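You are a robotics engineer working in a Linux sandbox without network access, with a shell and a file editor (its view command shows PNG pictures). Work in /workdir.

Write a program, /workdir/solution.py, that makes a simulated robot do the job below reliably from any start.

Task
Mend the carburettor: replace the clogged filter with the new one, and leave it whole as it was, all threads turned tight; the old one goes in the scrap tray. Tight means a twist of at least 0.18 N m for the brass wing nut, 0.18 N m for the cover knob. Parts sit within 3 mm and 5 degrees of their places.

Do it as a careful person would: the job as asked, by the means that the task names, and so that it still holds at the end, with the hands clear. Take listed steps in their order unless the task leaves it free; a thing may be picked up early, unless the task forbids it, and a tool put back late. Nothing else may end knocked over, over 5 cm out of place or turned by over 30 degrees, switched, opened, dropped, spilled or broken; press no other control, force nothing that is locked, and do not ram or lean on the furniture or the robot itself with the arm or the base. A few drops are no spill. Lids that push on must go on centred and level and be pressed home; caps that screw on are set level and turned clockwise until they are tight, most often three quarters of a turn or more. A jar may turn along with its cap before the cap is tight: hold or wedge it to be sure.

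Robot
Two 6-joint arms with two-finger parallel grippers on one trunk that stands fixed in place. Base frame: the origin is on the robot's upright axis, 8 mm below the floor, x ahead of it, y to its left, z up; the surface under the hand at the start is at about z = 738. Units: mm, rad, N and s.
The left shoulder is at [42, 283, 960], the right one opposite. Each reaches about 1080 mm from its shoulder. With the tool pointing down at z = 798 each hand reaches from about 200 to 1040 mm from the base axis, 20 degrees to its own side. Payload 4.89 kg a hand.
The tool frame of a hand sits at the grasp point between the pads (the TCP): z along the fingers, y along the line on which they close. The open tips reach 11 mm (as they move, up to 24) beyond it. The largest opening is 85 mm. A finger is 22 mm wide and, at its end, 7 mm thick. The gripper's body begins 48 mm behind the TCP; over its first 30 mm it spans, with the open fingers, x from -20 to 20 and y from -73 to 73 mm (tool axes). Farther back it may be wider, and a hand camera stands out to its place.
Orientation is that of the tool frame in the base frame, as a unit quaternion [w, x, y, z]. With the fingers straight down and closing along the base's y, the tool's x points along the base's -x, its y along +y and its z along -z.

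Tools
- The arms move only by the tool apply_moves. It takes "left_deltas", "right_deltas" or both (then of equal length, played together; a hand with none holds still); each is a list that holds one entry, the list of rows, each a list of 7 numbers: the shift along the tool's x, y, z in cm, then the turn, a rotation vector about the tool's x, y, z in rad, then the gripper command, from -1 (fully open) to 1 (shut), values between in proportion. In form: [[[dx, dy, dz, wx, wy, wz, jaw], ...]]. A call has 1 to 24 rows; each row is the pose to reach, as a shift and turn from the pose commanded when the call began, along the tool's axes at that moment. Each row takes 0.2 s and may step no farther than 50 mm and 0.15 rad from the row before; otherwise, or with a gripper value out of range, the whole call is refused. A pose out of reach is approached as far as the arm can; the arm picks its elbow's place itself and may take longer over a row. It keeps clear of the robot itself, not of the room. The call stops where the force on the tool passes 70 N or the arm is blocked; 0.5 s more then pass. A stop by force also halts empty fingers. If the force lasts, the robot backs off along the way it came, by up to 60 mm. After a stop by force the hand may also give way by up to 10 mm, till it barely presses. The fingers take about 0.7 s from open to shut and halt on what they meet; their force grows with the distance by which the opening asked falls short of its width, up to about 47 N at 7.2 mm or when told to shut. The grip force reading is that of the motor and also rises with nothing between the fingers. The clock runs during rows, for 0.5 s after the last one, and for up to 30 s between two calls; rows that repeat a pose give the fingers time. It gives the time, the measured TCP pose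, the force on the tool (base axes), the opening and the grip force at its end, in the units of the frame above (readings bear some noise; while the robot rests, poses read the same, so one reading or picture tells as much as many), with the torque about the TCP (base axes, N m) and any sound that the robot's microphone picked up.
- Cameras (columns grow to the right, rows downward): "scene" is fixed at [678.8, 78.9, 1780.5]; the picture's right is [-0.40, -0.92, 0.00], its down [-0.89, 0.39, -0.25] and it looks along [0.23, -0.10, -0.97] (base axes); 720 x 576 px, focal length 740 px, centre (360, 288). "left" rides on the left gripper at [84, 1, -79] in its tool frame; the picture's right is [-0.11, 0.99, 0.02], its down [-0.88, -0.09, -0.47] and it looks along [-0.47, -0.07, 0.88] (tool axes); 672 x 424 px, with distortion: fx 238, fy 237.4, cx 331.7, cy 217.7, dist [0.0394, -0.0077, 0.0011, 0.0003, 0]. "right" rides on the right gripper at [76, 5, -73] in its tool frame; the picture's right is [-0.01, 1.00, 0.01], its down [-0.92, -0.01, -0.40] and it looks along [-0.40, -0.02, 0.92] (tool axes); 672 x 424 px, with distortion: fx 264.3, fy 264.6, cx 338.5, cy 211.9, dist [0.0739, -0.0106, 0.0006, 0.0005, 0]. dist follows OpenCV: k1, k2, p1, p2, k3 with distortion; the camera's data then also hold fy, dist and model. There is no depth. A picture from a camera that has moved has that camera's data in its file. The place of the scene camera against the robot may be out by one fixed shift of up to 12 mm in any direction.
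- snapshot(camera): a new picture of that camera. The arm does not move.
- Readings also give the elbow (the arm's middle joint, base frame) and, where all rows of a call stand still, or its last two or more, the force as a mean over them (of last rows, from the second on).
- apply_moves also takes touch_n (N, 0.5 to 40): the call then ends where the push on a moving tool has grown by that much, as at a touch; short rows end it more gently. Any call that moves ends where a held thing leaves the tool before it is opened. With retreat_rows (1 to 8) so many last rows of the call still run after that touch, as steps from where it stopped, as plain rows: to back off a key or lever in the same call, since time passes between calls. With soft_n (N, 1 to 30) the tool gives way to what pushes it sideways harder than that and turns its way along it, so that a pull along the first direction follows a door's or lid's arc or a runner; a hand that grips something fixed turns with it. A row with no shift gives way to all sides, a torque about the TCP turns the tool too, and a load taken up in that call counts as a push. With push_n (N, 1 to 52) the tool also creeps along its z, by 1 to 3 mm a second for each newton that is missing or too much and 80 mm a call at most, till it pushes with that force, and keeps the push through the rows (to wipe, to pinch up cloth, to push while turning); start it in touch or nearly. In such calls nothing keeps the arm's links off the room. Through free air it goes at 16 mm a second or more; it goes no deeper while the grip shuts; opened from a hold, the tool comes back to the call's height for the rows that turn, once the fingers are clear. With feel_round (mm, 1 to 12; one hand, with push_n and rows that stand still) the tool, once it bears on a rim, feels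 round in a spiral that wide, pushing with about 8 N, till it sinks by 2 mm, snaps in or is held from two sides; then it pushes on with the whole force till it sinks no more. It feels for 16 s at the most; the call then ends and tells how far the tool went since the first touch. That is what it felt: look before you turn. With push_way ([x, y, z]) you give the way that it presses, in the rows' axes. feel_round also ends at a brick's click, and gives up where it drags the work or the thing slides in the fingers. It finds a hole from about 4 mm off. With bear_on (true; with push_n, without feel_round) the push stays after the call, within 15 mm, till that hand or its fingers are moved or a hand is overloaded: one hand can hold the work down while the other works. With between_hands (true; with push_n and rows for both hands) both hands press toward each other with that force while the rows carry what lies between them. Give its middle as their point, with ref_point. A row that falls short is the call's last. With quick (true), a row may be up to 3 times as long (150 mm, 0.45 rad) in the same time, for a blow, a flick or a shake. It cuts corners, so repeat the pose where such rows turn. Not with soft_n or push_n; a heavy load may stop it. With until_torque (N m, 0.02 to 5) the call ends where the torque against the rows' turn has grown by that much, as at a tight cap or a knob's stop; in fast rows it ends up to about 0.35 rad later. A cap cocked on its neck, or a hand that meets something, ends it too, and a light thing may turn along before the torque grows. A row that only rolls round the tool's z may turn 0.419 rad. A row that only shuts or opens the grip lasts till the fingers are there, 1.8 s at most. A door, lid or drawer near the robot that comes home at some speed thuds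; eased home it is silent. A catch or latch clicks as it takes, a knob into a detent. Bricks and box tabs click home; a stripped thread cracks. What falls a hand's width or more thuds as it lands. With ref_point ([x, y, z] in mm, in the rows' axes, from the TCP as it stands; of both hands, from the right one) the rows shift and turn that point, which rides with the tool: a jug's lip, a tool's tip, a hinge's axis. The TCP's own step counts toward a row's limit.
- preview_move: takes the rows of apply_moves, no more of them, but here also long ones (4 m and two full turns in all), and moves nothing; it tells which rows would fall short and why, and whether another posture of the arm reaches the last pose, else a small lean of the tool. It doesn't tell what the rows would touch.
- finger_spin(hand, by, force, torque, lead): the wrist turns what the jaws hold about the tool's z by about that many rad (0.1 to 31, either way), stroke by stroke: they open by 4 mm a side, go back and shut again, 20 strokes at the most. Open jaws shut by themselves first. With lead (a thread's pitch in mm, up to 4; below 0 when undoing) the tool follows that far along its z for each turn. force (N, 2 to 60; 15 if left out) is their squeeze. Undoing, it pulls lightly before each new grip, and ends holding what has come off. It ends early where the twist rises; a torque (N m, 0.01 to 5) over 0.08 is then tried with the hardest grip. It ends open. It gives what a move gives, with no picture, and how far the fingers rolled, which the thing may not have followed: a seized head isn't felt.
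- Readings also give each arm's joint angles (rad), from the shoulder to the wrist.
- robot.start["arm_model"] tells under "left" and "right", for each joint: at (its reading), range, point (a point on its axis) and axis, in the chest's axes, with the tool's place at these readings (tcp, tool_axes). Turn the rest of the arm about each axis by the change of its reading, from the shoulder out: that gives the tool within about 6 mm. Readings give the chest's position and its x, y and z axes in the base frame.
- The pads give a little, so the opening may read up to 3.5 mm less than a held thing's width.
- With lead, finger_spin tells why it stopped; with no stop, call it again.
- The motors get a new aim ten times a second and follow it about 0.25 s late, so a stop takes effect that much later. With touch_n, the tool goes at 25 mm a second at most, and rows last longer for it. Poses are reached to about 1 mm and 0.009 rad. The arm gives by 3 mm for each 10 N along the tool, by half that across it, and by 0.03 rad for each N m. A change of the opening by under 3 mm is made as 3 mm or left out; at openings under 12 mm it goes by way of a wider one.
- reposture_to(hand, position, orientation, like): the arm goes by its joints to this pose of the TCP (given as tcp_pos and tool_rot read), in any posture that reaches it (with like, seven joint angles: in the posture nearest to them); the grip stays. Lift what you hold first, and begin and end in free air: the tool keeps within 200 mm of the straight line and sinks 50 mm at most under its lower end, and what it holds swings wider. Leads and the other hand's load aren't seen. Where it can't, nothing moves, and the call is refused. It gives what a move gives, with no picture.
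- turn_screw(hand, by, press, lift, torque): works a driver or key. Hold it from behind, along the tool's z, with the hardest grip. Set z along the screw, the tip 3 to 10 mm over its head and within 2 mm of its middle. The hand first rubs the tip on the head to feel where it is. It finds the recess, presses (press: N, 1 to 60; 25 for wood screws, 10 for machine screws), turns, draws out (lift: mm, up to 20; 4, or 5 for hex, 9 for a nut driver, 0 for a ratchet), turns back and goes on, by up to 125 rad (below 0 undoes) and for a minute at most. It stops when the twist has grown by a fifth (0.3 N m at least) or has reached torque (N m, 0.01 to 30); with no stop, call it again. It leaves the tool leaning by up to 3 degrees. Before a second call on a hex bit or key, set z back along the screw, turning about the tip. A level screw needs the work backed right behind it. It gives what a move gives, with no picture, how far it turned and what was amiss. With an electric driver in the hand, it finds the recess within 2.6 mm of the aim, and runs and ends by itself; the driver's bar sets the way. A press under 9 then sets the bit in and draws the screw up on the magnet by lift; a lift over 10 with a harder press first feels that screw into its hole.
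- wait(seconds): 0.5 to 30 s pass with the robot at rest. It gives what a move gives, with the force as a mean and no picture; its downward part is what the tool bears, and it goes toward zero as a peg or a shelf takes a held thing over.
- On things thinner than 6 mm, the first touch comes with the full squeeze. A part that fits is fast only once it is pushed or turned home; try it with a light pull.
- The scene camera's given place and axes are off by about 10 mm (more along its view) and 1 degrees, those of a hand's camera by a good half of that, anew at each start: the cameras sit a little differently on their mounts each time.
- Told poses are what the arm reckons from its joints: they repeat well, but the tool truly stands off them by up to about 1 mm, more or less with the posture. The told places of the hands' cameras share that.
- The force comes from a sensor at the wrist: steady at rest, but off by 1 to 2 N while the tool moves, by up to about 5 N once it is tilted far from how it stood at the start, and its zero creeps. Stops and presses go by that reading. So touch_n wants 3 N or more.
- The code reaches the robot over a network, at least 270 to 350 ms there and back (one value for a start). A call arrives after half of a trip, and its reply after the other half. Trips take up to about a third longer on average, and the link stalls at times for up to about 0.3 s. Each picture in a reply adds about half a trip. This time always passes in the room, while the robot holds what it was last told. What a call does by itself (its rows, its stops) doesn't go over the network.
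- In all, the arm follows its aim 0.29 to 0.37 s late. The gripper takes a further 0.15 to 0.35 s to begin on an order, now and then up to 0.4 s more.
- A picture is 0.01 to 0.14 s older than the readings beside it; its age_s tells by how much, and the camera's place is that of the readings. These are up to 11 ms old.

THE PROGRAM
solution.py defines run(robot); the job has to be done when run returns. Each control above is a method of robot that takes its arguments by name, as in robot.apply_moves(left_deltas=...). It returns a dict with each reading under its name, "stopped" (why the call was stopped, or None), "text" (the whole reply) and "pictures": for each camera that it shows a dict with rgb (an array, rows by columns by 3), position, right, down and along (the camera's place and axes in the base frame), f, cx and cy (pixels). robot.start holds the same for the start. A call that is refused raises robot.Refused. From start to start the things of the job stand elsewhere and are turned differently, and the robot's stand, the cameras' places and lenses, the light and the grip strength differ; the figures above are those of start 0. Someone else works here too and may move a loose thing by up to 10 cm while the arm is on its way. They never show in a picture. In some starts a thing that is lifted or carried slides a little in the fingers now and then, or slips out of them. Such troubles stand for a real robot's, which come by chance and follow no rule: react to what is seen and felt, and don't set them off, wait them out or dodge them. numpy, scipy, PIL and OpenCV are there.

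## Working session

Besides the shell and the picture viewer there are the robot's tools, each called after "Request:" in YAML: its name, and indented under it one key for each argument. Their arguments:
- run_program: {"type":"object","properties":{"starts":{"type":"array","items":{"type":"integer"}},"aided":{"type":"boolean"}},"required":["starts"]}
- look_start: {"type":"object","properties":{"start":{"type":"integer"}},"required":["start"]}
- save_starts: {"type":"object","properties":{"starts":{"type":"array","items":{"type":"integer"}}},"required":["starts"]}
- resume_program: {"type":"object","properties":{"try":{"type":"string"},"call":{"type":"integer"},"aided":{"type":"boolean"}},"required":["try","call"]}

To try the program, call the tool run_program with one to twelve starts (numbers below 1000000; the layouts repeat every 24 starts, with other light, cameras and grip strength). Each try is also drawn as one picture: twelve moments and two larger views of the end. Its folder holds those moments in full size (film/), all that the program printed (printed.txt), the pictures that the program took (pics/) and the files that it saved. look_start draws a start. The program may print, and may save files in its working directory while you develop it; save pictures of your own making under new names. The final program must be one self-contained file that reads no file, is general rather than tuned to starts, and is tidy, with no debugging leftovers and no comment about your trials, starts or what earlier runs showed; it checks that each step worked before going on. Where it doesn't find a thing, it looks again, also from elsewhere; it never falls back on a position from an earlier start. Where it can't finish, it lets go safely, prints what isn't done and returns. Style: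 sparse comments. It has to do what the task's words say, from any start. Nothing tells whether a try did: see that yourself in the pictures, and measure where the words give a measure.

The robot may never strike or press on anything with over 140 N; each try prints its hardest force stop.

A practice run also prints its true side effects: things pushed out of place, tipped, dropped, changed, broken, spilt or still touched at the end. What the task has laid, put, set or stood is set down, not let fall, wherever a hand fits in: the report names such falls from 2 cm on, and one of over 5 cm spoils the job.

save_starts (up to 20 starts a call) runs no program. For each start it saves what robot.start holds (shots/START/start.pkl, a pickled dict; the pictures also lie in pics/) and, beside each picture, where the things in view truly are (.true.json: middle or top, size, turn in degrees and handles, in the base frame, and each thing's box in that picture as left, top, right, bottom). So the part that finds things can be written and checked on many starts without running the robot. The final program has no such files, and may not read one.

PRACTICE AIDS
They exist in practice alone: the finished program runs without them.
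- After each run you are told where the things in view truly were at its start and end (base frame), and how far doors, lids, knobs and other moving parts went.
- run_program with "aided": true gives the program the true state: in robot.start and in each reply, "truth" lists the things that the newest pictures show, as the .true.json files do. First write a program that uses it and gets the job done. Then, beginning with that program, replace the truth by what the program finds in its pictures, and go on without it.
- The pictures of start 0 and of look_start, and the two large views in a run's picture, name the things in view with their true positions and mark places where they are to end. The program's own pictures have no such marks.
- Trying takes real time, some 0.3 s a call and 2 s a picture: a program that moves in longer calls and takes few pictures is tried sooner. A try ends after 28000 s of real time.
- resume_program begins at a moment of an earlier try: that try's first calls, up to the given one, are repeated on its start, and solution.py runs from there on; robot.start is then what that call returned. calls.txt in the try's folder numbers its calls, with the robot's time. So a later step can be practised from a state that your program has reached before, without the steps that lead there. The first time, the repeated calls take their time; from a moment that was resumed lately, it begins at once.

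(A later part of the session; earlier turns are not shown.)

```bash
cd /workdir && ls runs/020_start3 && grep -v '^   #' runs/020_start3/log.txt | cut -c1-190 | head -230
```

```text
calls.txt
film
film.png
log.txt
pics
printed.txt
shots.pkl
solution.py
      T mower carburettor [781, -36, 808] yaw -171 tilt 0 [735, 881]
      T new filter [815, 154, 761] yaw -98 tilt 0 [735, 787]
      T air filter cover [781, -36, 828] yaw -171 tilt 0 [787, 870]
      T cover knob [781, -36, 880] yaw 98 tilt 0 [871, 889]
      T scrap tray [967, -300, 750] yaw -103 tilt 0 [735, 764]
      T air cleaner board [973, 207, 739] yaw -85 tilt 0 [735, 744]
calibrated right [-4.49  0.73 -1.04 -0.    0.01 -0.02  0.2   0.21 -0.   -6.56  5.44  0.84  0.04  0.15  0.66  0.64] [[0.82 0.98 0.91 0.9  0.86 0.96 0.93]
 [0.91 0.99 0.91 0.79 0.93 0.99 0.97]
 [0.91 0.93 0.93 0.95 0.91 0.92 0.91]]
bias [-0.56  0.44 -0.93] 1.0074803888451278
calibrated left [ 0.91  5.76 -7.38  0.01 -0.01 -0.01 -0.25  0.17 -0.    0.22 -0.05 -0.21 -0.    0.15  0.66  0.72] [[0.79 0.93 0.98 0.94 0.95 0.97 0.96]
 [0.83 0.96 0.96 0.89 0.83 0.97 0.98]
 [0.93 0.99 0.92 0.98 0.92 0.98 0.96]]
places {'plate': array([600.44, -35.56, 733.06]), 'nut': array([ 610.44, -135.56,  733.06]), 'old filter': array([610.44,  64.44, 733.06]), 'knob': array([ 600.44, -235.56,  733.06]), 'cover
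===== off knob
track [-0.03 -0.38 -0.  ] [[0.82]] [[162]]
      T cover knob [781, -36, 880] yaw 105 tilt 0 [871, 889]
      T cover knob [781, -36, 880] yaw 113 tilt 0 [871, 889]
      T cover knob [781, -36, 880] yaw 120 tilt 0 [871, 889]
      T cover knob [781, -36, 880] yaw 128 tilt 0 [871, 889]
track [ 0.19 -0.06 -0.  ] [[0.84]] [[144]]
      T cover knob [781, -36, 880] yaw -55 tilt 0 [871, 890]
track [-0.3   0.08  0.01] [[0.83]] [[165]]
      T cover knob [781, -36, 881] yaw -106 tilt 0 [872, 891]
      T cover knob [781, -36, 882] yaw -157 tilt 0 [873, 892]
      T cover knob [781, -36, 883] yaw 153 tilt 0 [874, 892]
track [ 0.14 -0.04  0.  ] [[0.8]] [[165]]
      T cover knob [781, -36, 884] yaw 102 tilt 0 [875, 893]
track [0.04 0.11 0.  ] [[0.85]] [[165]]
      T cover knob [781, -36, 885] yaw 51 tilt 0 [876, 894]
track [0.01 0.08 0.  ] [[0.82]] [[165]]
      T cover knob [781, -36, 886] yaw 0 tilt 0 [876, 895]
track [-0.14  0.05 -0.  ] [[0.85]] [[165]]
      T cover knob [780, -36, 887] yaw -51 tilt 0 [877, 896]
      T cover knob [781, -36, 887] yaw -51 tilt 0 [877, 896]
      T cover knob [780, -36, 892] yaw -51 tilt 0 [882, 901]
FREE knob 7
      T cover knob [780, -36, 899] yaw -51 tilt 0 [889, 908]
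      T cover knob [781, -36, 899] yaw 155 tilt 0 [889, 908]
      T cover knob [600, -236, 898] yaw 141 tilt 0 [889, 908]
      T cover knob [600, -236, 762] yaw 141 tilt 0 [753, 772]
      T cover knob [600, -235, 761] yaw 141 tilt 0 [752, 771]
      T cover knob [601, -235, 744] yaw 141 tilt 0 [735, 754]
set down at 0.7678574001593006
===== off cover
track [ 0.04  0.01 -0.  ] [[0.99]] [[201]]
      T air filter cover [781, -36, 931] yaw -171 tilt 0 [889, 972]
      T air filter cover [601, 164, 931] yaw -154 tilt 0 [889, 972]
      T air filter cover [601, 164, 793] yaw -154 tilt 0 [752, 835]
      T air filter cover [601, 165, 793] yaw -154 tilt 0 [752, 835]
      T clogged filter [781, -36, 812] yaw -171 tilt 0 [787, 838]
      T air filter cover [601, 165, 777] yaw -154 tilt 0 [735, 818]
set down at 0.5415842416113037
      T air filter cover [601, 164, 777] yaw -154 tilt 0 [735, 818]
===== off nut
      T filter end plate [781, -36, 842] yaw -171 tilt 0 [838, 847]
      T brass wing nut [781, -36, 855] yaw -171 tilt 0 [846, 863]
track [-0.16 -0.22 -0.  ] [[0.81]] [[174]]
      T brass wing nut [781, -36, 855] yaw -166 tilt 0 [846, 863]
track [ 0.24 -0.34 -0.  ] [[0.75]] [[170]]
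      T brass wing nut [781, -36, 855] yaw -95 tilt 0 [847, 863]
track [0.28 0.52 0.  ] [[0.76]] [[188]]
      T brass wing nut [781, -36, 856] yaw 109 tilt 0 [847, 864]
      T brass wing nut [781, -36, 856] yaw -71 tilt 0 [848, 865]
      T brass wing nut [781, -36, 857] yaw 108 tilt 0 [849, 865]
track [ 0.   -0.06  0.  ] [[0.79]] [[188]]
      T brass wing nut [781, -36, 858] yaw -72 tilt 0 [849, 866]
      T mower carburettor [780, -36, 808] yaw -171 tilt 0 [735, 881]
      T filter end plate [780, -36, 842] yaw -171 tilt 0 [838, 847]
      T brass wing nut [780, -36, 858] yaw 108 tilt 0 [850, 867]
      T clogged filter [780, -36, 812] yaw -171 tilt 0 [787, 838]
      T brass wing nut [780, -36, 859] yaw -72 tilt 0 [851, 867]
track [-0.21 -0.1  -0.  ] [[0.77]] [[188]]
      T brass wing nut [780, -36, 860] yaw 108 tilt 0 [851, 868]
      T brass wing nut [780, -36, 860] yaw -72 tilt 0 [852, 869]
      T brass wing nut [780, -36, 861] yaw 108 tilt 0 [853, 869]
track [-0.37 -0.03  0.  ] [[0.8]] [[189]]
      T brass wing nut [780, -36, 862] yaw -72 tilt 0 [853, 870]
track [ 0.36 -0.11  0.  ] [[0.78]] [[189]]
      T brass wing nut [780, -36, 862] yaw 108 tilt 0 [854, 870]
track [-0.2   0.27 -0.  ] [[0.83]] [[189]]
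      T brass wing nut [780, -36, 863] yaw -72 tilt 0 [854, 871]
      T brass wing nut [780, -36, 868] yaw -72 tilt 0 [860, 876]
FREE nut 12
      T brass wing nut [780, -36, 897] yaw -72 tilt 0 [889, 905]
      T brass wing nut [780, -36, 897] yaw -162 tilt 0 [889, 905]
      T brass wing nut [611, -136, 897] yaw -165 tilt 0 [889, 906]
      T brass wing nut [611, -136, 760] yaw -165 tilt 0 [752, 769]
      T brass wing nut [611, -136, 743] yaw -165 tilt 0 [735, 751]
set down at 1.0101839838545175
===== off plate
track [ 0.07 -0.34 -0.  ] [[0.79]] [[182]]
      T filter end plate [781, -37, 842] yaw -171 tilt 0 [838, 847]
      T filter end plate [781, -37, 893] yaw -171 tilt 0 [889, 897]
      T filter end plate [781, -36, 893] yaw -171 tilt 0 [889, 897]
      T filter end plate [601, -36, 896] yaw -166 tilt 0 [891, 900]
      T filter end plate [601, -36, 756] yaw -166 tilt 0 [752, 760]
      T filter end plate [601, -35, 739] yaw -166 tilt 0 [735, 743]
set down at 0.7769265726149115
      T filter end plate [601, -36, 739] yaw -166 tilt 0 [735, 743]
===== old filter
track [-0.21  0.25  0.  ] [[0.96]] [[228]]
      T clogged filter [781, -36, 812] yaw -171 tilt 0 [787, 838]
      T clogged filter [781, -36, 915] yaw -171 tilt 0 [890, 941]
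      T clogged filter [876, -330, 915] yaw 166 tilt 0 [889, 941]
      T air cleaner leaflet [1236, -107, 868] yaw -91 tilt 0 [735, 1000]
      T clogged filter [966, -299, 915] yaw 166 tilt 0 [889, 941]
      T clogged filter [967, -299, 815] yaw 166 tilt 0 [789, 841]
      T clogged filter [967, -299, 783] yaw 165 tilt 0 [757, 809]
      T clogged filter [967, -299, 765] yaw 165 tilt 0 [739, 791]
set down at -0.17427536725233495
===== new filter
      T new filter [814, 154, 915] yaw -98 tilt 0 [889, 941]
      T new filter [780, -37, 916] yaw -113 tilt 0 [890, 942]
      T new filter [780, -37, 915] yaw -113 tilt 0 [889, 942]
track [ 0.15 -0.02 -0.  ] [[0.97]] [[172]]
      T new filter [781, -36, 914] yaw -113 tilt 0 [888, 940]
      T new filter [780, -36, 913] yaw -113 tilt 0 [887, 939]
      T new filter [781, -36, 911] yaw -113 tilt 0 [885, 937]
steered [   0.16   -0.36 -151.69]
      T new filter [781, -36, 833] yaw -113 tilt 0 [807, 860]
steered [ -0.04  -0.16 -73.99]
      T new filter [781, -37, 813] yaw -113 tilt 0 [787, 839]
PUT new filter 0 short 0.7
      T new filter [781, -37, 812] yaw -113 tilt 0 [787, 838]
track [-0.18  0.14  0.  ] [[0.96]] [[214]]
===== on plate
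      T filter end plate [601, -35, 739] yaw -166 tilt 0 [735, 743]
      T filter end plate [601, -35, 894] yaw -166 tilt 0 [890, 898]
      T filter end plate [780, -36, 894] yaw -171 tilt 0 [889, 898]
      T filter end plate [780, -36, 892] yaw -171 tilt 0 [888, 897]
track [ 0.31 -0.29 -0.  ] [[0.8]] [[184]]
      T filter end plate [780, -36, 891] yaw -171 tilt 0 [887, 896]
      T filter end plate [781, -37, 889] yaw -171 tilt 0 [885, 894]
      T filter end plate [781, -35, 888] yaw -171 tilt 0 [884, 892]
steered [  -0.32   -0.85 -149.88]
      T filter end plate [781, -36, 842] yaw -171 tilt 0 [838, 847]
PUT plate 0 short -0.4
track [-0.17 -0.03  0.  ] [[0.82]] [[182]]
===== on nut
      T brass wing nut [611, -135, 898] yaw -165 tilt 0 [890, 907]
      T brass wing nut [780, -36, 898] yaw -162 tilt 0 [890, 906]
track [ 0.01  0.12 -0.  ] [[0.83]] [[185]]
      T brass wing nut [781, -37, 897] yaw -162 tilt 0 [889, 905]
      T brass wing nut [781, -36, 895] yaw -162 tilt 0 [887, 904]
      T brass wing nut [781, -36, 894] yaw -162 tilt 0 [886, 903]
steered [  -0.5    -0.2  -152.31]
      T new filter [780, -37, 812] yaw -113 tilt 0 [787, 838]
      T brass wing nut [780, -36, 863] yaw -162 tilt 0 [854, 871]
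PUT nut 0 short 0.8
track [-0.19 -0.03  0.  ] [[0.74]] [[178]]
      T brass wing nut [780, -36, 862] yaw 109 tilt 0 [854, 871]
      T brass wing nut [780, -36, 862] yaw -72 tilt 0 [853, 870]
      T brass wing nut [780, -36, 861] yaw 108 tilt 0 [853, 869]
track [-0.4   0.24  0.  ] [[0.92]] [[189]]
      T filter end plate [780, -36, 842] yaw -171 tilt 0 [838, 847]
      T brass wing nut [780, -36, 860] yaw -71 tilt 0 [852, 869]
      T brass wing nut [780, -36, 860] yaw 109 tilt 0 [852, 868]
      T brass wing nut [780, -36, 859] yaw -71 tilt 0 [851, 867]
track [-0.06  0.1   0.  ] [[0.91]] [[189]]
      T brass wing nut [780, -36, 859] yaw 109 tilt 0 [850, 867]
      T brass wing nut [780, -36, 858] yaw -71 tilt 0 [850, 866]
      T brass wing nut [780, -36, 857] yaw 109 tilt 0 [849, 866]
track [ 0.07 -0.03  0.  ] [[0.92]] [[188]]
      T brass wing nut [780, -36, 857] yaw -71 tilt 0 [848, 865]
      T brass wing nut [780, -36, 856] yaw 110 tilt 0 [848, 864]
      T brass wing nut [780, -36, 855] yaw -71 tilt 0 [847, 864]
track [-0.34  0.08 -0.  ] [[0.91]] [[188]]
      T brass wing nut [780, -36, 855] yaw 128 tilt 0 [846, 863]
      T brass wing nut [780, -36, 855] yaw 124 tilt 0 [846, 863]
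      T brass wing nut [780, -36, 855] yaw 121 tilt 0 [846, 863]
      T brass wing nut [780, -36, 855] yaw 119 tilt 0 [846, 863]
      T brass wing nut [780, -36, 855] yaw 116 tilt 0 [846, 863]
      T brass wing nut [780, -36, 855] yaw 112 tilt 0 [846, 863]
      T brass wing nut [780, -36, 855] yaw 108 tilt 0 [846, 863]
      T brass wing nut [780, -36, 855] yaw 104 tilt 0 [846, 863]
TWISTS nut 12 [0.15 0.19 0.15 0.12 0.13 0.23 0.29 0.29 0.47 0.46]
track [-0.03 -0.56 -0.  ] [[0.88]] [[200]]
===== on cover
      T air filter cover [602, 164, 777] yaw -154 tilt 0 [735, 818]
      T air filter cover [602, 164, 931] yaw -154 tilt 0 [889, 973]
      T air filter cover [780, -37, 932] yaw -174 tilt 0 [890, 974]
track [ 0.01 -0.01  0.  ] [[1.]] [[116]]
      T air filter cover [779, -36, 931] yaw -174 tilt 0 [889, 972]
      T air filter cover [780, -37, 929] yaw -174 tilt 0 [888, 971]
      T air filter cover [779, -36, 927] yaw -174 tilt 0 [885, 969]
steered [   0.4    -0.17 -151.33]
      T air filter cover [780, -36, 851] yaw -174 tilt 0 [809, 892]
      T air filter cover [779, -37, 849] yaw -174 tilt 0 [807, 890]
      T air filter cover [780, -35, 847] yaw -174 tilt 0 [806, 889]
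      T air filter cover [779, -37, 846] yaw -174 tilt 0 [804, 888]
steered [   0.05    0.32 -154.26]
      T air filter cover [780, -37, 828] yaw -174 tilt 0 [787, 870]
PUT cover 0 short 0.2
track [ 0.26  0.11 -0.  ] [[0.99]] [[198]]
===== on knob
      T cover knob [601, -236, 744] yaw 141 tilt 0 [735, 754]
      T cover knob [600, -236, 898] yaw 141 tilt 0 [889, 908]
      T cover knob [779, -36, 899] yaw 155 tilt 0 [890, 909]
      T cover knob [779, -36, 900] yaw 155 tilt 0 [890, 909]
track [-0.21 -0.29 -0.  ] [[0.78]] [[168]]
      T cover knob [779, -36, 898] yaw 155 tilt 0 [889, 907]
      T cover knob [779, -37, 897] yaw 155 tilt 0 [888, 906]
      T cover knob [779, -36, 895] yaw 155 tilt 0 [886, 904]
steered [  -0.41   -0.28 -151.47]
      T cover knob [780, -36, 887] yaw 155 tilt 0 [877, 896]
PUT knob 0 short 1.6
track [0.18 0.23 0.  ] [[0.97]] [[166]]
      T cover knob [780, -36, 886] yaw -138 tilt 0 [876, 895]
      T cover knob [780, -36, 885] yaw -69 tilt 0 [876, 894]
      T cover knob [780, -36, 884] yaw -1 tilt 0 [875, 893]
track [-0.1  -0.17  0.  ] [[0.97]] [[165]]
      T cover knob [780, -36, 883] yaw 67 tilt 0 [874, 893]
      T cover knob [780, -36, 882] yaw 135 tilt 0 [873, 892]
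      T cover knob [780, -36, 882] yaw -156 tilt 0 [872, 891]
track [-0.06  0.2   0.  ] [[0.98]] [[165]]
      T cover knob [780, -36, 881] yaw -88 tilt 0 [871, 890]
      T cover knob [780, -36, 880] yaw -20 tilt 0 [871, 889]
      T cover knob [780, -36, 879] yaw 56 tilt 0 [870, 888]
track [-0.18  0.2  -0.  ] [[0.83]] [[177]]
      T cover knob [780, -36, 879] yaw 53 tilt 0 [870, 888]
      T cover knob [780, -36, 879] yaw 49 tilt 0 [870, 888]
      T cover knob [780, -36, 879] yaw 44 tilt 0 [870, 888]
      T cover knob [780, -36, 879] yaw 42 tilt 0 [870, 888]
      T cover knob [780, -36, 879] yaw 38 tilt 0 [870, 888]
TWISTS knob 8 [0.18 0.24 0.33 0.39 0.47]
track [ 0.06 -0.36 -0.  ] [[0.83]] [[167]]
```

Request:
run_program:
  starts: [0,2,9,10,12,17,18,20,21,1006,1011,1022]
  aided: true

```text
start 0: the program ran to its end; ended at 435 s after 248 calls; force stops 0; side effects: none; picture: runs/021_start0/film.png
truly, at the start (base frame, mm): mower carburettor middle [858.0, 23.0, 811.0], turned -107.0 degrees; new filter middle [864.0, 320.0, 773.0], turned -8.0 degrees; air filter cover middle [858.0, 23.0, 832.0], turned -107.0 degrees; cover knob middle [858.0, 23.0, 883.0], turned -107.0 degrees; scrap tray top [1010.0, -253.0, 742.0], turned -66.0 degrees; air cleaner board middle [942.0, 347.0, 743.0], turned -66.0 degrees
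truly, at the end (base frame, mm): mower carburettor middle [857.0, 23.0, 811.0], turned -106.0 degrees; new filter middle [858.0, 23.0, 816.0], turned -29.0 degrees; filter end plate middle [857.0, 24.0, 846.0], turned -106.0 degrees; air filter cover middle [678.0, 223.0, 780.0], turned -96.0 degrees; brass wing nut middle [688.0, -77.0, 746.0], turned -28.0 degrees; cover knob middle [678.0, -177.0, 747.0], turned -14.0 degrees; clogged filter middle [1008.0, -252.0, 768.0], turned -128.0 degrees; scrap tray top [1010.0, -253.0, 742.0], turned -66.0 degrees; scrap tray middle [1010.0, -253.0, 753.0], turned -66.0 degrees; air cleaner board middle [942.0, 347.0, 743.0], turned -66.0 degrees; air cleaner leaflet middle [1271.0, 76.0, 871.0], turned -87.0 degrees
TROUBLE out of reach

start 2: the program ran to its end; ended at 737 s after 374 calls; force stops 0; side effects: none; picture: runs/021_start2/film.png
truly, at the start (base frame, mm): mower carburettor middle [864.0, 39.0, 795.0], turned -62.0 degrees; new filter middle [767.0, 289.0, 751.0], turned 83.0 degrees; air filter cover middle [864.0, 39.0, 814.0], turned -62.0 degrees; cover knob middle [864.0, 39.0, 862.0], turned -62.0 degrees; scrap tray top [914.0, -271.0, 731.0], turned -91.0 degrees; scrap tray middle [914.0, -271.0, 742.0], turned -91.0 degrees
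truly, at the end (base frame, mm): mower carburettor middle [863.0, 39.0, 795.0], turned -63.0 degrees; air filter cover middle [863.0, 39.0, 814.0], turned -65.0 degrees; cover knob middle [863.0, 39.0, 862.0], turned -176.0 degrees; clogged filter middle [914.0, -274.0, 755.0], turned -87.0 degrees; scrap tray top [914.0, -271.0, 731.0], turned -91.0 degrees
done

start 9: the program ran to its end; ended at 792 s after 402 calls; force stops 0; side effects: none; picture: runs/021_start9/film.png
truly, at the start (base frame, mm): mower carburettor middle [808.0, 90.0, 792.0], turned -89.0 degrees; new filter middle [960.0, 319.0, 751.0], turned 173.0 degrees; air filter cover middle [808.0, 90.0, 812.0], turned -89.0 degrees; cover knob middle [808.0, 90.0, 861.0], turned -89.0 degrees; scrap tray top [923.0, -143.0, 727.0], turned -115.0 degrees; scrap tray middle [923.0, -143.0, 737.0], turned -115.0 degrees
truly, at the end (base frame, mm): mower carburettor middle [808.0, 91.0, 792.0], turned -95.0 degrees; air filter cover middle [808.0, 91.0, 812.0], turned -97.0 degrees; cover knob middle [808.0, 91.0, 861.0], turned 22.0 degrees; clogged filter middle [923.0, -143.0, 751.0], turned -109.0 degrees
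done

start 10: the program ran to its end; ended at 485 s after 273 calls; force stops 0; side effects: none; picture: runs/021_start10/film.png
truly, at the start (base frame, mm): mower carburettor middle [918.0, 169.0, 805.0], turned -118.0 degrees; new filter middle [799.0, 419.0, 770.0], turned -84.0 degrees; air filter cover middle [918.0, 169.0, 824.0], turned -118.0 degrees; cover knob middle [918.0, 169.0, 873.0], turned 86.0 degrees; scrap tray top [974.0, -120.0, 741.0], turned -76.0 degrees; air cleaner board middle [890.0, 434.0, 741.0], turned -90.0 degrees
truly, at the end (base frame, mm): mower carburettor middle [918.0, 170.0, 805.0], turned -118.0 degrees; new filter middle [918.0, 170.0, 809.0], turned -104.0 degrees; filter end plate middle [918.0, 169.0, 837.0], turned -118.0 degrees; air filter cover middle [789.0, -121.0, 775.0], turned -139.0 degrees; brass wing nut middle [739.0, 269.0, 744.0], turned 178.0 degrees; cover knob middle [741.0, -23.0, 745.0], turned 179.0 degrees; clogged filter middle [975.0, -122.0, 765.0], turned -148.0 degrees; scrap tray top [974.0, -120.0, 741.0], turned -76.0 degrees; air cleaner leaflet middle [1213.0, 159.0, 869.0], turned -87.0 degrees; air cleaner board middle [890.0, 434.0, 741.0], turned -90.0 degrees; scrap tray middle [974.0, -120.0, 751.0], turned -76.0 degrees
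TROUBLE out of reach

start 12: the program ran to its end; ended at 341 s after 184 calls; force stops 0; side effects: none; picture: runs/021_start12/film.png
truly, at the start (base frame, mm): mower carburettor middle [906.0, 167.0, 811.0], turned -5.0 degrees; new filter middle [869.0, 423.0, 770.0], turned -13.0 degrees; air filter cover middle [906.0, 167.0, 832.0], turned -5.0 degrees; cover knob middle [906.0, 167.0, 885.0], turned -5.0 degrees; scrap tray top [1011.0, -56.0, 738.0], turned -89.0 degrees
truly, at the end (base frame, mm): mower carburettor middle [906.0, 167.0, 811.0], turned -5.0 degrees; new filter middle [869.0, 423.0, 770.0], turned -13.0 degrees; filter end plate middle [906.0, 167.0, 847.0], turned -5.0 degrees; air filter cover middle [726.0, 366.0, 778.0], turned 9.0 degrees; brass wing nut middle [737.0, 66.0, 743.0], turned -18.0 degrees; cover knob middle [737.0, 267.0, 744.0], turned 68.0 degrees; clogged filter middle [906.0, 166.0, 815.0], turned -5.0 degrees; scrap tray top [1011.0, -56.0, 738.0], turned -89.0 degrees; scrap tray middle [1011.0, -56.0, 748.0], turned -89.0 degrees; air cleaner leaflet middle [1252.0, 180.0, 867.0], turned -82.0 degrees; air cleaner board middle [921.0, 505.0, 738.0], turned -80.0 degrees
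TROUBLE the plate slipped out of the fingers

start 17: the program ran to its end; ended at 804 s after 410 calls; force stops 0; side effects: none; picture: runs/021_start17/film.png
truly, at the start (base frame, mm): mower carburettor middle [909.0, 231.0, 791.0], turned -53.0 degrees; new filter middle [790.0, 398.0, 749.0], turned -140.0 degrees; air filter cover middle [909.0, 231.0, 809.0], turned -53.0 degrees; cover knob middle [909.0, 231.0, 855.0], turned -53.0 degrees; scrap tray top [1016.0, -29.0, 729.0], turned -110.0 degrees; air cleaner board middle [996.0, 500.0, 730.0], turned -108.0 degrees
truly, at the end (base frame, mm): mower carburettor middle [913.0, 231.0, 791.0], turned -55.0 degrees; air filter cover middle [913.0, 231.0, 809.0], turned -49.0 degrees; cover knob middle [913.0, 231.0, 855.0], turned 150.0 degrees; clogged filter middle [1003.0, -32.0, 752.0], turned -79.0 degrees; scrap tray top [1016.0, -29.0, 729.0], turned -110.0 degrees
done

start 18: the program ran to its end; ended at 604 s after 311 calls; force stops 0; side effects: ac nut is still touched; picture: runs/021_start18/film.png
truly, at the start (base frame, mm): mower carburettor middle [871.0, 108.0, 793.0], turned -70.0 degrees; new filter middle [984.0, 360.0, 758.0], turned 101.0 degrees; air filter cover middle [871.0, 108.0, 813.0], turned -70.0 degrees; cover knob middle [871.0, 108.0, 862.0], turned -150.0 degrees; scrap tray top [1031.0, -115.0, 727.0], turned -136.0 degrees
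truly, at the end (base frame, mm): mower carburettor middle [871.0, 108.0, 793.0], turned -70.0 degrees; new filter middle [871.0, 108.0, 798.0], turned 83.0 degrees; filter end plate middle [871.0, 107.0, 826.0], turned -70.0 degrees; air filter cover middle [691.0, 309.0, 763.0], turned -58.0 degrees; brass wing nut middle [871.0, 108.0, 847.0], turned -12.0 degrees; cover knob middle [691.0, -92.0, 733.0], turned -107.0 degrees; clogged filter middle [1018.0, -118.0, 752.0], turned -84.0 degrees; scrap tray top [1031.0, -115.0, 727.0], turned -136.0 degrees; scrap tray middle [1031.0, -115.0, 737.0], turned -136.0 degrees; air cleaner board middle [968.0, 427.0, 728.0], turned -93.0 degrees; air cleaner leaflet middle [1266.0, 136.0, 856.0], turned -89.0 degrees
TROUBLE the nut does not go on

start 20: the program ran to its end; ended at 286 s after 155 calls; force stops 0; side effects: none; picture: runs/021_start20/film.png
truly, at the start (base frame, mm): mower carburettor middle [861.0, -9.0, 792.0], turned -110.0 degrees; new filter middle [879.0, 200.0, 755.0], turned -42.0 degrees; air filter cover middle [861.0, -9.0, 812.0], turned -110.0 degrees; cover knob middle [861.0, -9.0, 864.0], turned -132.0 degrees; scrap tray top [910.0, -268.0, 725.0], turned -127.0 degrees; air cleaner board middle [941.0, 256.0, 725.0], turned -77.0 degrees
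truly, at the end (base frame, mm): mower carburettor middle [861.0, -9.0, 792.0], turned -110.0 degrees; new filter middle [879.0, 200.0, 755.0], turned -42.0 degrees; filter end plate middle [861.0, -9.0, 826.0], turned -110.0 degrees; air filter cover middle [680.0, 192.0, 762.0], turned -96.0 degrees; brass wing nut middle [690.0, -108.0, 729.0], turned -164.0 degrees; cover knob middle [681.0, -208.0, 730.0], turned 15.0 degrees; clogged filter middle [861.0, -9.0, 797.0], turned -110.0 degrees; scrap tray top [910.0, -268.0, 725.0], turned -127.0 degrees; scrap tray middle [910.0, -268.0, 734.0], turned -127.0 degrees; air cleaner board middle [941.0, 256.0, 725.0], turned -77.0 degrees
TROUBLE out of reach

start 21: the program ran to its end; ended at 512 s after 272 calls; force stops 0; side effects: none; picture: runs/021_start21/film.png
truly, at the start (base frame, mm): mower carburettor middle [865.0, 68.0, 806.0], turned -111.0 degrees; new filter middle [840.0, 362.0, 766.0], turned 164.0 degrees; air filter cover middle [865.0, 68.0, 826.0], turned -111.0 degrees; cover knob middle [865.0, 68.0, 876.0], turned -111.0 degrees; scrap tray top [893.0, -168.0, 738.0], turned -105.0 degrees
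truly, at the end (base frame, mm): mower carburettor middle [864.0, 69.0, 806.0], turned -110.0 degrees; new filter middle [864.0, 69.0, 810.0], turned 137.0 degrees; filter end plate middle [684.0, 69.0, 738.0], turned -115.0 degrees; air filter cover middle [686.0, 268.0, 775.0], turned -98.0 degrees; brass wing nut middle [695.0, 168.0, 742.0], turned -10.0 degrees; cover knob middle [685.0, -132.0, 743.0], turned -20.0 degrees; clogged filter middle [893.0, -167.0, 763.0], turned -129.0 degrees; scrap tray top [893.0, -168.0, 738.0], turned -105.0 degrees; scrap tray middle [893.0, -168.0, 749.0], turned -105.0 degrees
TROUBLE the plate slipped out of the fingers

start 1006: the program ran to its end; ended at 418 s after 226 calls; force stops 0; side effects: none; picture: runs/021_start1006/film.png
truly, at the start (base frame, mm): mower carburettor middle [882.0, 230.0, 799.0], turned -105.0 degrees; new filter middle [945.0, 466.0, 765.0], turned 163.0 degrees; air filter cover middle [882.0, 230.0, 818.0], turned -105.0 degrees; cover knob middle [882.0, 230.0, 866.0], turned 172.0 degrees; scrap tray top [1012.0, 13.0, 736.0], turned -94.0 degrees
truly, at the end (base frame, mm): mower carburettor middle [882.0, 229.0, 799.0], turned -104.0 degrees; new filter middle [945.0, 466.0, 765.0], turned 163.0 degrees; filter end plate middle [701.0, 230.0, 736.0], turned -105.0 degrees; air filter cover middle [702.0, 430.0, 770.0], turned -88.0 degrees; brass wing nut middle [711.0, 130.0, 740.0], turned -13.0 degrees; cover knob middle [712.0, 338.0, 740.0], turned -123.0 degrees; clogged filter middle [702.0, 30.0, 756.0], turned -123.0 degrees; scrap tray top [1012.0, 13.0, 736.0], turned -94.0 degrees; scrap tray middle [1012.0, 13.0, 746.0], turned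 -94.0 degrees
TROUBLE out of reach

start 1011: the program ran to its end; ended at 392 s after 212 calls; force stops 0; side effects: none; picture: runs/021_start1011/film.png
truly, at the start (base frame, mm): mower carburettor middle [781.0, -36.0, 808.0], turned -171.0 degrees; new filter middle [815.0, 154.0, 761.0], turned -98.0 degrees; air filter cover middle [781.0, -36.0, 828.0], turned -171.0 degrees; cover knob middle [781.0, -36.0, 880.0], turned 98.0 degrees; scrap tray top [967.0, -299.0, 739.0], turned -103.0 degrees; scrap tray middle [967.0, -299.0, 750.0], turned -103.0 degrees
truly, at the end (base frame, mm): mower carburettor middle [781.0, -36.0, 808.0], turned -171.0 degrees; new filter middle [815.0, 154.0, 761.0], turned -98.0 degrees; filter end plate middle [600.0, -36.0, 739.0], turned -166.0 degrees; air filter cover middle [601.0, 164.0, 777.0], turned -154.0 degrees; brass wing nut middle [611.0, -136.0, 743.0], turned -160.0 degrees; cover knob middle [601.0, -236.0, 744.0], turned 144.0 degrees; clogged filter middle [834.0, -161.0, 761.0], turned -171.0 degrees; scrap tray top [967.0, -299.0, 739.0], turned -103.0 degrees; scrap tray middle [967.0, -299.0, 750.0], turned -103.0 degrees; air cleaner leaflet middle [1236.0, -106.0, 868.0], turned -90.0 degrees
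TROUBLE the old filter slipped out of the fingers

start 1022: the program ran to its end; ended at 554 s after 299 calls; force stops 0; side effects: ac nut is still touched; picture: runs/021_start1022/film.png
truly, at the start (base frame, mm): mower carburettor middle [864.0, 186.0, 797.0], turned -65.0 degrees; new filter middle [908.0, 422.0, 760.0], turned -126.0 degrees; air filter cover middle [864.0, 186.0, 817.0], turned -65.0 degrees; cover knob middle [864.0, 186.0, 867.0], turned -65.0 degrees; scrap tray top [1001.0, -55.0, 729.0], turned -89.0 degrees; air cleaner board middle [952.0, 475.0, 730.0], turned -82.0 degrees
truly, at the end (base frame, mm): mower carburettor middle [863.0, 186.0, 797.0], turned -65.0 degrees; new filter middle [864.0, 186.0, 801.0], turned -146.0 degrees; filter end plate middle [863.0, 185.0, 831.0], turned -64.0 degrees; brass wing nut middle [863.0, 186.0, 852.0], turned -6.0 degrees; cover knob middle [680.0, -21.0, 734.0], turned -28.0 degrees; clogged filter middle [995.0, -59.0, 755.0], turned -74.0 degrees; scrap tray top [1001.0, -55.0, 729.0], turned -89.0 degrees; scrap tray middle [1001.0, -55.0, 740.0], turned -89.0 degrees; air cleaner board middle [952.0, 475.0, 730.0], turned -82.0 degrees; air cleaner leaflet middle [1254.0, 209.0, 858.0], turned -93.0 degrees
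TROUBLE the nut does not go on
```

```bash
cd /workdir; for s in 12 21 1011; do echo "=== $s"; grep -n -B14 -A8 TROUBLE runs/021_start$s/log.txt | cut -c1-330; done
```

```text
=== 12
256-   #170 t322 l  n2 [  0.     0.   -45.     0.     0.     0.    -0.06]  p [736.3, 66.3, 809.8] q6 0.0 F [-0.5, -0.5, -0.3] M [0.07, -0.06, 0.02] g 45.6 0.1 
257-   #171 snap left left nut (shot 41)
258-===== off plate
259-   #172 t324 l  n3 [   0.      0.   -107.99    0.      0.      0.     -0.06]  p [736.3, 66.3, 917.9] q6 0.0 F [-0.4, -0.3, 0.0] M [0.04, -0.06, 0.0] g 45.6 0.0 
260-   #173 t326 l  n5 [-131.96  146.45    0.      0.      0.     -0.17   -0.9 ]  p [906.2, 166.9, 916.8] q6 -0.002 F [-0.5, -0.3, -0.2] M [0.05, -0.08, 0.03] g 80.8 0.0 
261-   #174 t327 l  n1 [ 0.    0.   10.51  0.    0.    0.   -0.9 ]  p [905.9, 166.6, 907.2] q6 -0.002 F [-0.5, 0.1, 0.6] M [-0.02, -0.11, 0.0] g 80.8 0.1 
262-   #175 snap left locate plate (shot 42)
263-track [ 0.32 -0.02 -0.  ] [[0.9]] [[200]]
264-   #176 t330 l  n2 [-0.32  0.02 43.    0.    0.   -0.   -0.9 ] {'touch_n': 6} p [906.1, 166.7, 863.4] q6 -0.002 F [-0.4, -0.3, 0.5] M [0.03, -0.07, 0.02] g 80.8 0.1 
265-   #177 t332 l  n1 [-0.05 -0.02  1.62  0.    0.    0.   -0.9 ]  p [906.0, 166.5, 862.6] q6 -0.002 F [-0.5, -0.4, 0.4] M [0.04, -0.09, 0.01] g 80.8 0.0 
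266-   #178 t333 l  n1 [ 0.    0.    0.    0.    0.    0.   -0.35]  p [906.0, 166.5, 862.6] q6 0.0 F [-0.39, -0.41, 1.34] M [0.07, -0.05, 0.01] g 62.7 42.1 
267-      T clogged filter [906, 166, 815] yaw -5 tilt 0 [788, 842]
268-   #179 snap left taken plate (shot 43)
269-   #180 t336 l  n2 [  0.     0.   -52.41   0.     0.    -0.    -0.35] {'touch_n': 9} p [906.7, 166.4, 901.8] q6 -0.002 F [-0.6, -0.3, 0.4] M [0.05, -0.1, -0.02] g 56.8 0.1 ['stopped in row 2 (left hand): the held thing left the tool; the commanded pose is now the measured one']
270:TROUBLE the plate slipped out of the fingers
271-   #181 snap left trouble (shot 44)
272-   #182 t339 r wait n1 [0 0 0 0 0 0 0] {'seconds': 2} p [499.3, -400.0, 1039.8] q6 -2.697 F [-0.27, -0.16, -0.04] M [0.03, -0.03, 0.03] g 85.2 0.1 
273-   #183 snap left trouble (shot 45)
274-   #184 snap scene trouble (shot 46)
=== 21
402-===== on plate
403-   #258 t489 l  n1 [  9.93   0.   -27.21   0.     0.     0.    -0.77]  p [861.4, 71.2, 907.9] q6 2.644 F [-0.6, 0.0, 0.6] M [0.08, -0.07, 0.07] g 75.6 0.0 
404-   #259 t491 l  n3 [ 0.    0.    0.    0.   -0.35 -0.   -0.77]  p [861.5, 71.0, 908.3] q6 2.665 F [0.3, 0.2, 0.1] M [-0.02, 0.05, 0.0] g 75.6 0.2 
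405-   #260 t494 l  n7 [ 0.    0.    0.    0.    0.    2.64 -0.77]  p [861.6, 71.3, 908.2] q6 0.023 F [-0.5, 0.4, 0.0] M [-0.05, -0.06, 0.01] g 75.6 0.0 
406-   #261 t496 l  n5 [171.04 -42.94   0.     0.     0.     0.09  -0.82]  p [685.4, 68.9, 908.2] q6 0.002 F [0.0, 0.1, 0.7] M [0.03, 0.0, 0.0] g 78.8 0.0 
407-   #262 t497 l  n3 [  0.     0.   109.32   0.     0.     0.    -0.82]  p [685.8, 68.4, 798.8] q6 0.002 F [0.5, -0.4, 0.4] M [0.08, 0.07, 0.0] g 78.8 0.1 
408-   #263 snap left locate plate (shot 64)
409-   #264 t501 l  n2 [ 0.04  0.01 43.    0.    0.    0.   -0.82] {'touch_n': 6} p [685.3, 68.6, 755.9] q6 0.002 F [0.5, -0.6, 0.5] M [0.12, 0.08, -0.01] g 78.8 0.1 
410-   #265 t502 l  n1 [-0.01  0.01  1.75  0.    0.    0.   -0.82]  p [685.3, 68.7, 753.8] q6 0.002 F [0.3, -0.1, 0.7] M [0.07, 0.05, 0.01] g 78.8 0.0 
411-   #266 t505 l  n1 [ 0.    0.    0.    0.    0.    0.   -0.27]  p [685.3, 68.7, 753.9] q6 0.002 F [0.42, -0.07, 0.61] M [0.04, 0.05, 0.0] g 58.9 45.6 
412-      T filter end plate [685, 69, 738] yaw -114 tilt 0 [734, 742]
413-   #267 snap left taken plate (shot 65)
414-   #268 t507 l  n4 [   0.      0.   -154.07    0.      0.     -0.     -0.27]  p [685.4, 68.6, 905.3] q6 0.002 F [0.1, 0.2, -0.2] M [0.0, 0.01, -0.02] g 54.4 0.4 ['stopped in row 4 (left hand): the held thing left the tool; the commanded pose is now the measured one']
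415-      T filter end plate [684, 69, 738] yaw -115 tilt 0 [734, 742]
416:TROUBLE the plate slipped out of the fingers
417-   #269 snap left trouble (shot 66)
418-   #270 t510 r wait n1 [0 0 0 0 0 0 0] {'seconds': 2} p [500.0, -400.0, 1040.0] q6 -2.613 F [-0.34, -0.27, -0.63] M [0.07, -0.06, 0.02] g 75.6 0.0 
419-   #271 snap left trouble (shot 67)
420-   #272 snap scene trouble (shot 68)
=== 1011
294-   #199 t372 r  n5 [176.43  -4.91   0.    -0.02   0.35   0.09  -0.84]  p [778.3, -35.6, 911.6] q6 -2.674 F [-1.3, 0.4, -0.9] M [-0.04, -0.24, 0.01] g 79.5 0.0 
295-   #200 t373 r  n1 [-10.56   0.    28.92   0.     0.     0.    -0.84]  p [777.9, -35.7, 880.6] q6 -2.674 F [-0.6, -0.1, -0.9] M [0.01, -0.14, 0.04] g 79.5 0.0 
296-   #201 snap right locate old filter (shot 48)
297-track [-0.49  0.21  0.  ] [[0.96]] [[225]]
298-   #202 t376 r  n2 [-15.23  -0.16  40.22   0.     0.     0.    -0.84] {'touch_n': 6} p [777.0, -35.7, 838.1] q6 -2.674 F [-0.9, -0.1, -0.9] M [0.03, -0.18, 0.05] g 79.5 0.1 
299-   #203 t377 r  n1 [-0.49 -0.22  2.56  0.    0.    0.   -0.84]  p [778.0, -35.7, 835.1] q6 -2.674 F [-1.3, -0.4, -0.3] M [0.07, -0.2, 0.07] g 79.5 0.1 
300-   #204 t379 r  n1 [ 0.    0.    0.    0.    0.    0.   -0.29]  p [778.0, -35.8, 835.2] q6 -2.674 F [-1.18, -0.33, -0.41] M [0.04, -0.22, 0.06] g 60.0 30.7 
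301-   #205 snap right taken old filter (shot 49)
302-   #206 t385 r  n3 [ 35.14   0.   -96.27   0.     0.     0.    -0.29] {'touch_n': 9} p [778.0, -36.2, 937.4] q6 -2.674 F [-0.8, 0.0, -2.2] M [0.01, -0.18, 0.03] g 60.0 30.7 
303-      T clogged filter [781, -36, 915] yaw -171 tilt 0 [889, 941]
304-   #207 snap right lifted old filter (shot 50)
305-   #208 t387 r  n8 [122.2  278.65  44.34  -0.14   0.     0.38  -0.29]  p [838.3, -219.3, 937.1] q6 -2.663 F [-1.0, 0.1, -0.4] M [-0.01, -0.14, 0.03] g 54.8 0.1 ['heard: thud', 'stopped in row 6 (right hand): the held thing left the tool; the commanded pose is now the measured one']
306-      T clogged filter [834, -161, 761] yaw -171 tilt 0 [735, 787]
307-      T air cleaner leaflet [1236, -106, 868] yaw -90 tilt 0 [735, 1000]
308:TROUBLE the old filter slipped out of the fingers
309-   #209 snap right trouble (shot 51)
310-   #210 t390 r wait n1 [0 0 0 0 0 0 0] {'seconds': 2} p [838.4, -219.4, 936.8] q6 -2.662 F [-1.06, 0.44, -0.78] M [-0.02, -0.16, 0.03] g 54.8 0.1 
311-   #211 snap right trouble (shot 52)
312-   #212 snap scene trouble (shot 53)
```

```bash
cd /workdir && for s in 18 1022; do echo "=== $s"; sed -n '/===== on nut/,$p' runs/021_start$s/log.txt | cut -c1-300 | sed 's/  */ /g' | head -60; done
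```

```text
=== 18
===== on nut
 #284 t526 l n1 [ 0. 0. -5.63 0. 0. -0. -0.73] p [871.4, 107.1, 893.4] q6 -0.007 F [0.7, 0.8, -0.1] M [-0.12, 0.07, -0.02] g 74.1 0.0 
 #285 t528 l n5 [189.45 60.7 0. 0. 0. -0.09 -0.03] p [699.5, 207.7, 892.4] q6 -0.003 F [0.8, 0.0, 0.1] M [0.01, 0.11, -0.03] g 44.1 0.1 
 #286 t530 l n3 [ 0. 0. 97. 0. 0. 0. -0.03] p [700.2, 207.1, 795.5] q6 -0.003 F [0.6, 0.6, 0.6] M [-0.08, 0.08, -0.01] g 44.1 0.0 
 #287 snap left locate nut (shot 66)
 #288 t533 l n2 [ 0.03 0.02 43. 0. 0. 0. -0.03] {'touch_n': 6} p [699.5, 207.4, 752.9] q6 -0.003 F [0.7, 0.3, 1.3] M [-0.04, 0.09, 0.0] g 44.1 0.1 
 #289 t534 l n1 [-1.43 1.26 1.57 0. 0. 0. -0.03] p [701.7, 207.7, 751.3] q6 -0.005 F [0.1, 0.4, 0.6] M [-0.07, 0.01, -0.02] g 44.1 0.0 
 #290 t536 l n1 [0. 0. 0. 0. 0. 0. 1.] p [701.6, 207.7, 751.3] q6 -0.005 F [0.19, 0.36, 0.81] M [-0.03, 0.06, -0.01] g 14.4 54.4 
 #291 snap left taken nut (shot 67)
 #292 t539 l n4 [ 0. 0. -145.86 0. 0. 0. 1. ] p [701.4, 208.5, 896.8] q6 -0.005 F [0.7, 0.5, -0.4] M [-0.07, 0.11, -0.05] g 14.4 55.0 
 T brass wing nut [700, 208, 877] yaw -7 tilt 0 [869, 885]
 #293 t541 l n5 [-180.18 -81.5 -1. 0. 0. 0.09 1. ] p [870.5, 105.1, 898.5] q6 -0.002 F [0.4, -0.4, -0.1] M [0.02, 0.05, -0.02] g 14.4 54.4 
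 T brass wing nut [870, 105, 879] yaw -13 tilt 1 [871, 887]
 #294 snap left over stud nut (shot 68)
 T brass wing nut [870, 105, 879] yaw -13 tilt 0 [871, 887]
track [-0.22 -0.08 -0. ] [[0.86]] [[192]]
 #295 t542 l n1 [-0.7 2.35 1.5 0. 0. 0. 1. ] p [871.5, 107.5, 897.2] q6 -0.003 F [0.5, 0.6, 0.2] M [-0.09, 0.04, -0.02] g 14.4 54.7 
 T brass wing nut [871, 107, 878] yaw -13 tilt 0 [870, 886]
steered [ 0.08 -0.19 -147.32]
 #296 t546 l n12 [ 0. 0. 38.61 0. 0. 0. 1. ] {'touch_n': 4} p [871.9, 108.1, 866.6] q6 -0.003 F [0.9, 0.4, 1.1] M [-0.08, 0.07, 0.0] g 14.4 55.1 ["stopped in row 11 (left hand): the force on the tool changed by as much as was asked; the commanded pose now lies on the row's line, a
 T brass wing nut [871, 108, 847] yaw -13 tilt 0 [839, 855]
PUT nut 0 short 3.0
 #297 snap left blocked nut (shot 69)
 #298 t552 l n4 [0. 0. 0. 0. 0. 0. 1.] {'push_n': 8, 'feel_round': 4} p [872.0, 108.0, 866.6] q6 -0.003 F [0.6, 2.59, 8.42] M [-0.03, 0.16, -0.01] g 14.4 54.3 ['the left tool went since the first touch: [0.1, 0.0, 0.0]', 'stopped in row 4 (left hand): it sank and bears again, or is held from two 
 #299 t553 l n3 [ 0. 0.03 8.01 -0. -0. 0. 1. ] {'touch_n': 4} p [871.9, 108.0, 866.6] q6 -0.003 F [1.2, 0.4, 1.4] M [-0.08, 0.08, 0.0] g 14.4 55.1 ["stopped in row 3 (left hand): the force on the tool changed by as much as was asked; the commanded pose now lies on the row's line, as 
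PUT nut 1 short 3.0
 #300 snap left blocked nut (shot 70)
 #301 t571 l n4 [ 0. 0. 0. -0. 0. 0. 1.] {'push_n': 8, 'feel_round': 4} p [871.5, 108.0, 866.6] q6 0.0 F [0.86, 0.02, 7.83] M [-0.17, -0.11, -0.07] g 14.4 54.5 ['the left tool went since the first touch: [-0.4, -0.1, 0.1]']
 T filter end plate [871, 107, 826] yaw -70 tilt 0 [822, 830]
 #302 t573 l n3 [ 0.13 0.05 8. -0.01 -0. 0. 1. ] {'touch_n': 4} p [871.6, 108.0, 866.7] q6 0.002 F [4.4, -1.6, 0.1] M [-0.22, -0.14, -0.05] g 14.4 54.9 ["stopped in row 3 (left hand): the force on the tool changed by as much as was asked; the commanded pose now lies on the row's line, 
PUT nut 2 short 3.1
 #303 snap left blocked nut (shot 71)
 #304 t591 l n4 [0. 0. 0. 0. 0. 0. 1.] {'push_n': 8, 'feel_round': 4} p [872.0, 107.2, 866.5] q6 0.012 F [0.43, -0.1, 7.66] M [0.0, 0.15, 0.03] g 14.4 54.8 ['the left tool went since the first touch: [0.6, -0.6, 0.0]']
 #305 t593 l n3 [-0.12 -0.1 7.93 0.01 0. 0. 1. ] {'touch_n': 4} p [872.0, 107.2, 866.5] q6 0.014 F [3.6, 2.6, 0.9] M [0.01, 0.05, -0.03] g 14.4 54.6 ["stopped in row 3 (left hand): the force on the tool changed by as much as was asked; the commanded pose now lies on the row's line, as 
PUT nut 3 short 2.9
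 #306 snap left blocked nut (shot 72)
 #307 t599 l n4 [ 0. 0. 0. -0. 0. 0. 1.] {'push_n': 8, 'feel_round': 4} p [871.9, 107.5, 866.5] q6 0.01 F [1.85, 1.56, 7.98] M [-0.07, 0.13, -0.01] g 14.4 54.5 ['the left tool went since the first touch: [-0.1, 0.2, 0.0]', 'stopped in row 4 (left hand): it sank and bears again, or is held fr
TROUBLE the nut does not go on
 #308 snap left trouble (shot 73)
 #309 t603 r wait n1 [0 0 0 0 0 0 0] {'seconds': 2} p [499.3, -399.1, 1037.7] q6 -2.751 F [-0.35, 0.1, -0.03] M [0.0, -0.05, 0.03] g 73.7 0.0 
 #310 snap left trouble (shot 74)
 #311 snap scene trouble (shot 75)
=== 1022
===== on nut
 #272 t501 l n1 [ 0. 0. -7.04 0. 0. 0. -0.76] p [863.3, 185.3, 898.6] q6 0.0 F [0.3, -0.1, -0.5] M [0.03, 0.03, -0.03] g 75.3 0.1 
 #273 t503 l n5 [ 156.48 -119.59 0. 0. 0. 0.17 -0.04] p [693.0, 86.2, 898.3] q6 0.002 F [0.5, 0.4, 0.3] M [-0.06, 0.07, -0.04] g 44.1 0.1 
 #274 t505 l n3 [ 0. 0. 100.92 0. 0. 0. -0.04] p [692.8, 85.9, 797.4] q6 0.002 F [0.5, -0.2, 0.3] M [0.03, 0.05, 0.0] g 44.1 0.0 
 #275 snap left locate nut (shot 66)
 #276 t508 l n2 [ 0.04 0. 43. 0. 0. 0. -0.04] {'touch_n': 6} p [693.0, 85.9, 753.9] q6 0.002 F [-0.2, -0.2, 0.4] M [0.01, -0.05, -0.02] g 44.1 0.1 
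 #277 t509 l n1 [-0.07 0.38 1.27 0. 0. 0. -0.04] p [693.0, 85.9, 752.8] q6 0.002 F [0.1, -0.5, 0.4] M [0.06, 0.01, -0.02] g 44.1 0.1 
 #278 t511 l n1 [0. 0. 0. 0. 0. 0. 1.] p [693.0, 85.9, 752.8] q6 0.002 F [0.04, -0.43, 0.41] M [0.06, 0.02, -0.02] g 14.8 94.0 
 #279 snap left taken nut (shot 67)
 #280 t514 l n4 [ 0. 0. -149.75 0. 0. 0. 1. ] p [693.3, 86.0, 902.8] q6 0.002 F [0.2, -0.4, -0.4] M [0.05, 0.04, -0.01] g 14.8 94.1 
 T brass wing nut [693, 86, 883] yaw -17 tilt 0 [875, 892]
 #281 t516 l n5 [-133.09 144.08 -1. 0. 0. -0.17 1. ] p [862.1, 185.6, 904.0] q6 -0.005 F [0.3, -0.1, -0.1] M [-0.02, 0.04, -0.03] g 14.8 93.7 
 T brass wing nut [862, 186, 885] yaw -7 tilt 0 [877, 893]
 #282 snap left over stud nut (shot 68)
 T brass wing nut [862, 186, 884] yaw -7 tilt 0 [876, 893]
track [ 0.16 -0.14 0. ] [[0.95]] [[184]]
 #283 t517 l n1 [-0.73 -0.15 1.5 0. 0. 0. 1. ] p [863.1, 185.3, 903.0] q6 -0.005 F [0.3, 0.0, -0.5] M [-0.04, 0.05, -0.02] g 14.8 93.7 
 T brass wing nut [863, 185, 884] yaw -7 tilt 0 [875, 892]
steered [ -0.29 0.06 -151.33]
 #284 t520 l n12 [ 0. 0. 39.61 0. 0. -0. 1. ] {'touch_n': 4} p [863.6, 184.9, 873.3] q6 -0.005 F [-0.1, -0.3, 0.3] M [0.08, -0.01, -0.03] g 14.8 94.3 ["stopped in row 11 (left hand): the force on the tool changed by as much as was asked; the commanded pose now lies on the row's lin
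 T brass wing nut [864, 185, 854] yaw -7 tilt 0 [846, 862]
PUT nut 0 short 4.9
 #285 snap left blocked nut (shot 69)
 #286 t526 l n4 [0. 0. 0. 0. 0. 0. 1.] {'push_n': 8, 'feel_round': 4} p [863.0, 185.7, 871.0] q6 0.002 F [-2.12, 1.19, 7.4] M [0.09, 0.06, -0.01] g 14.8 93.9 ['the left tool went since the first touch: [-0.1, 0.0, 0.0]', 'stopped in row 4 (left hand): it sank and bears again, or is held from two 
 T filter end plate [863, 185, 831] yaw -64 tilt 0 [827, 835]
 T brass wing nut [863, 186, 852] yaw -7 tilt 0 [844, 860]
 #287 t528 l n3 [ 0.05 0.01 7.61 -0. 0. 0. 1. ] {'touch_n': 4} p [863.0, 185.7, 871.0] q6 0.002 F [0.7, -0.4, 1.0] M [0.04, 0.05, 0.0] g 14.8 93.6 ["stopped in row 3 (left hand): the force on the tool changed by as much as was asked; the commanded pose now lies on the row's line, as f
PUT nut 1 short 2.6
 #288 snap left blocked nut (shot 70)
 #289 t534 l n4 [0. 0. 0. 0. 0. 0. 1.] {'push_n': 8, 'feel_round': 4} p [862.8, 185.7, 871.0] q6 0.0 F [-1.11, -0.45, 7.44] M [0.05, 0.01, -0.03] g 14.8 93.9 ['the left tool went since the first touch: [-0.1, 0.0, 0.0]', 'stopped in row 4 (left hand): it sank and bears again, or is held from two 
 #290 t536 l n3 [ 0.09 0.01 7.62 -0. 0. 0. 1. ] {'touch_n': 4} p [862.8, 185.7, 871.0] q6 0.0 F [0.1, -0.2, 0.8] M [0.02, 0.0, -0.02] g 14.8 94.0 ["stopped in row 3 (left hand): the force on the tool changed by as much as was asked; the commanded pose now lies on the row's line, as fa
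PUT nut 2 short 2.6
 #291 snap left blocked nut (shot 71)
 #292 t542 l n4 [0. 0. 0. 0. 0. 0. 1.] {'push_n': 8, 'feel_round': 4} p [862.5, 185.6, 871.0] q6 0.01 F [-1.21, -0.66, 7.46] M [-0.05, 0.16, -0.03] g 14.8 93.3 ['the left tool went since the first touch: [-0.3, 0.0, 0.0]', 'stopped in row 4 (left hand): it sank and bears again, or is held from tw
 #293 t543 l n3 [ 0.14 0.01 7.62 -0. -0. 0. 1. ] {'touch_n': 4} p [862.5, 185.7, 871.0] q6 0.01 F [1.1, -0.3, 0.9] M [0.0, 0.05, -0.02] g 14.8 94.1 ["stopped in row 3 (left hand): the force on the tool changed by as much as was asked; the commanded pose now lies on the row's line, as f
PUT nut 3 short 2.6
 #294 snap left blocked nut (shot 72)
 #295 t549 l n4 [ 0. 0. 0. 0. -0. 0. 1.] {'push_n': 8, 'feel_round': 4} p [862.6, 185.7, 871.0] q6 0.01 F [-0.96, -0.68, 7.67] M [-0.04, 0.11, -0.03] g 14.8 93.6 ['the left tool went since the first touch: [-0.1, 0.0, 0.0]', 'stopped in row 4 (left hand): it sank and bears again, or is held 
TROUBLE the nut does not go on
 #296 snap left trouble (shot 73)
 #297 t552 r wait n1 [0 0 0 0 0 0 0] {'seconds': 2} p [500.2, -399.8, 1038.5] q6 -2.829 F [-0.69, 0.0, -0.72] M [-0.03, -0.09, -0.01] g 74.9 0.1 
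 #298 snap left trouble (shot 74)
 #299 snap scene trouble (shot 75)
```

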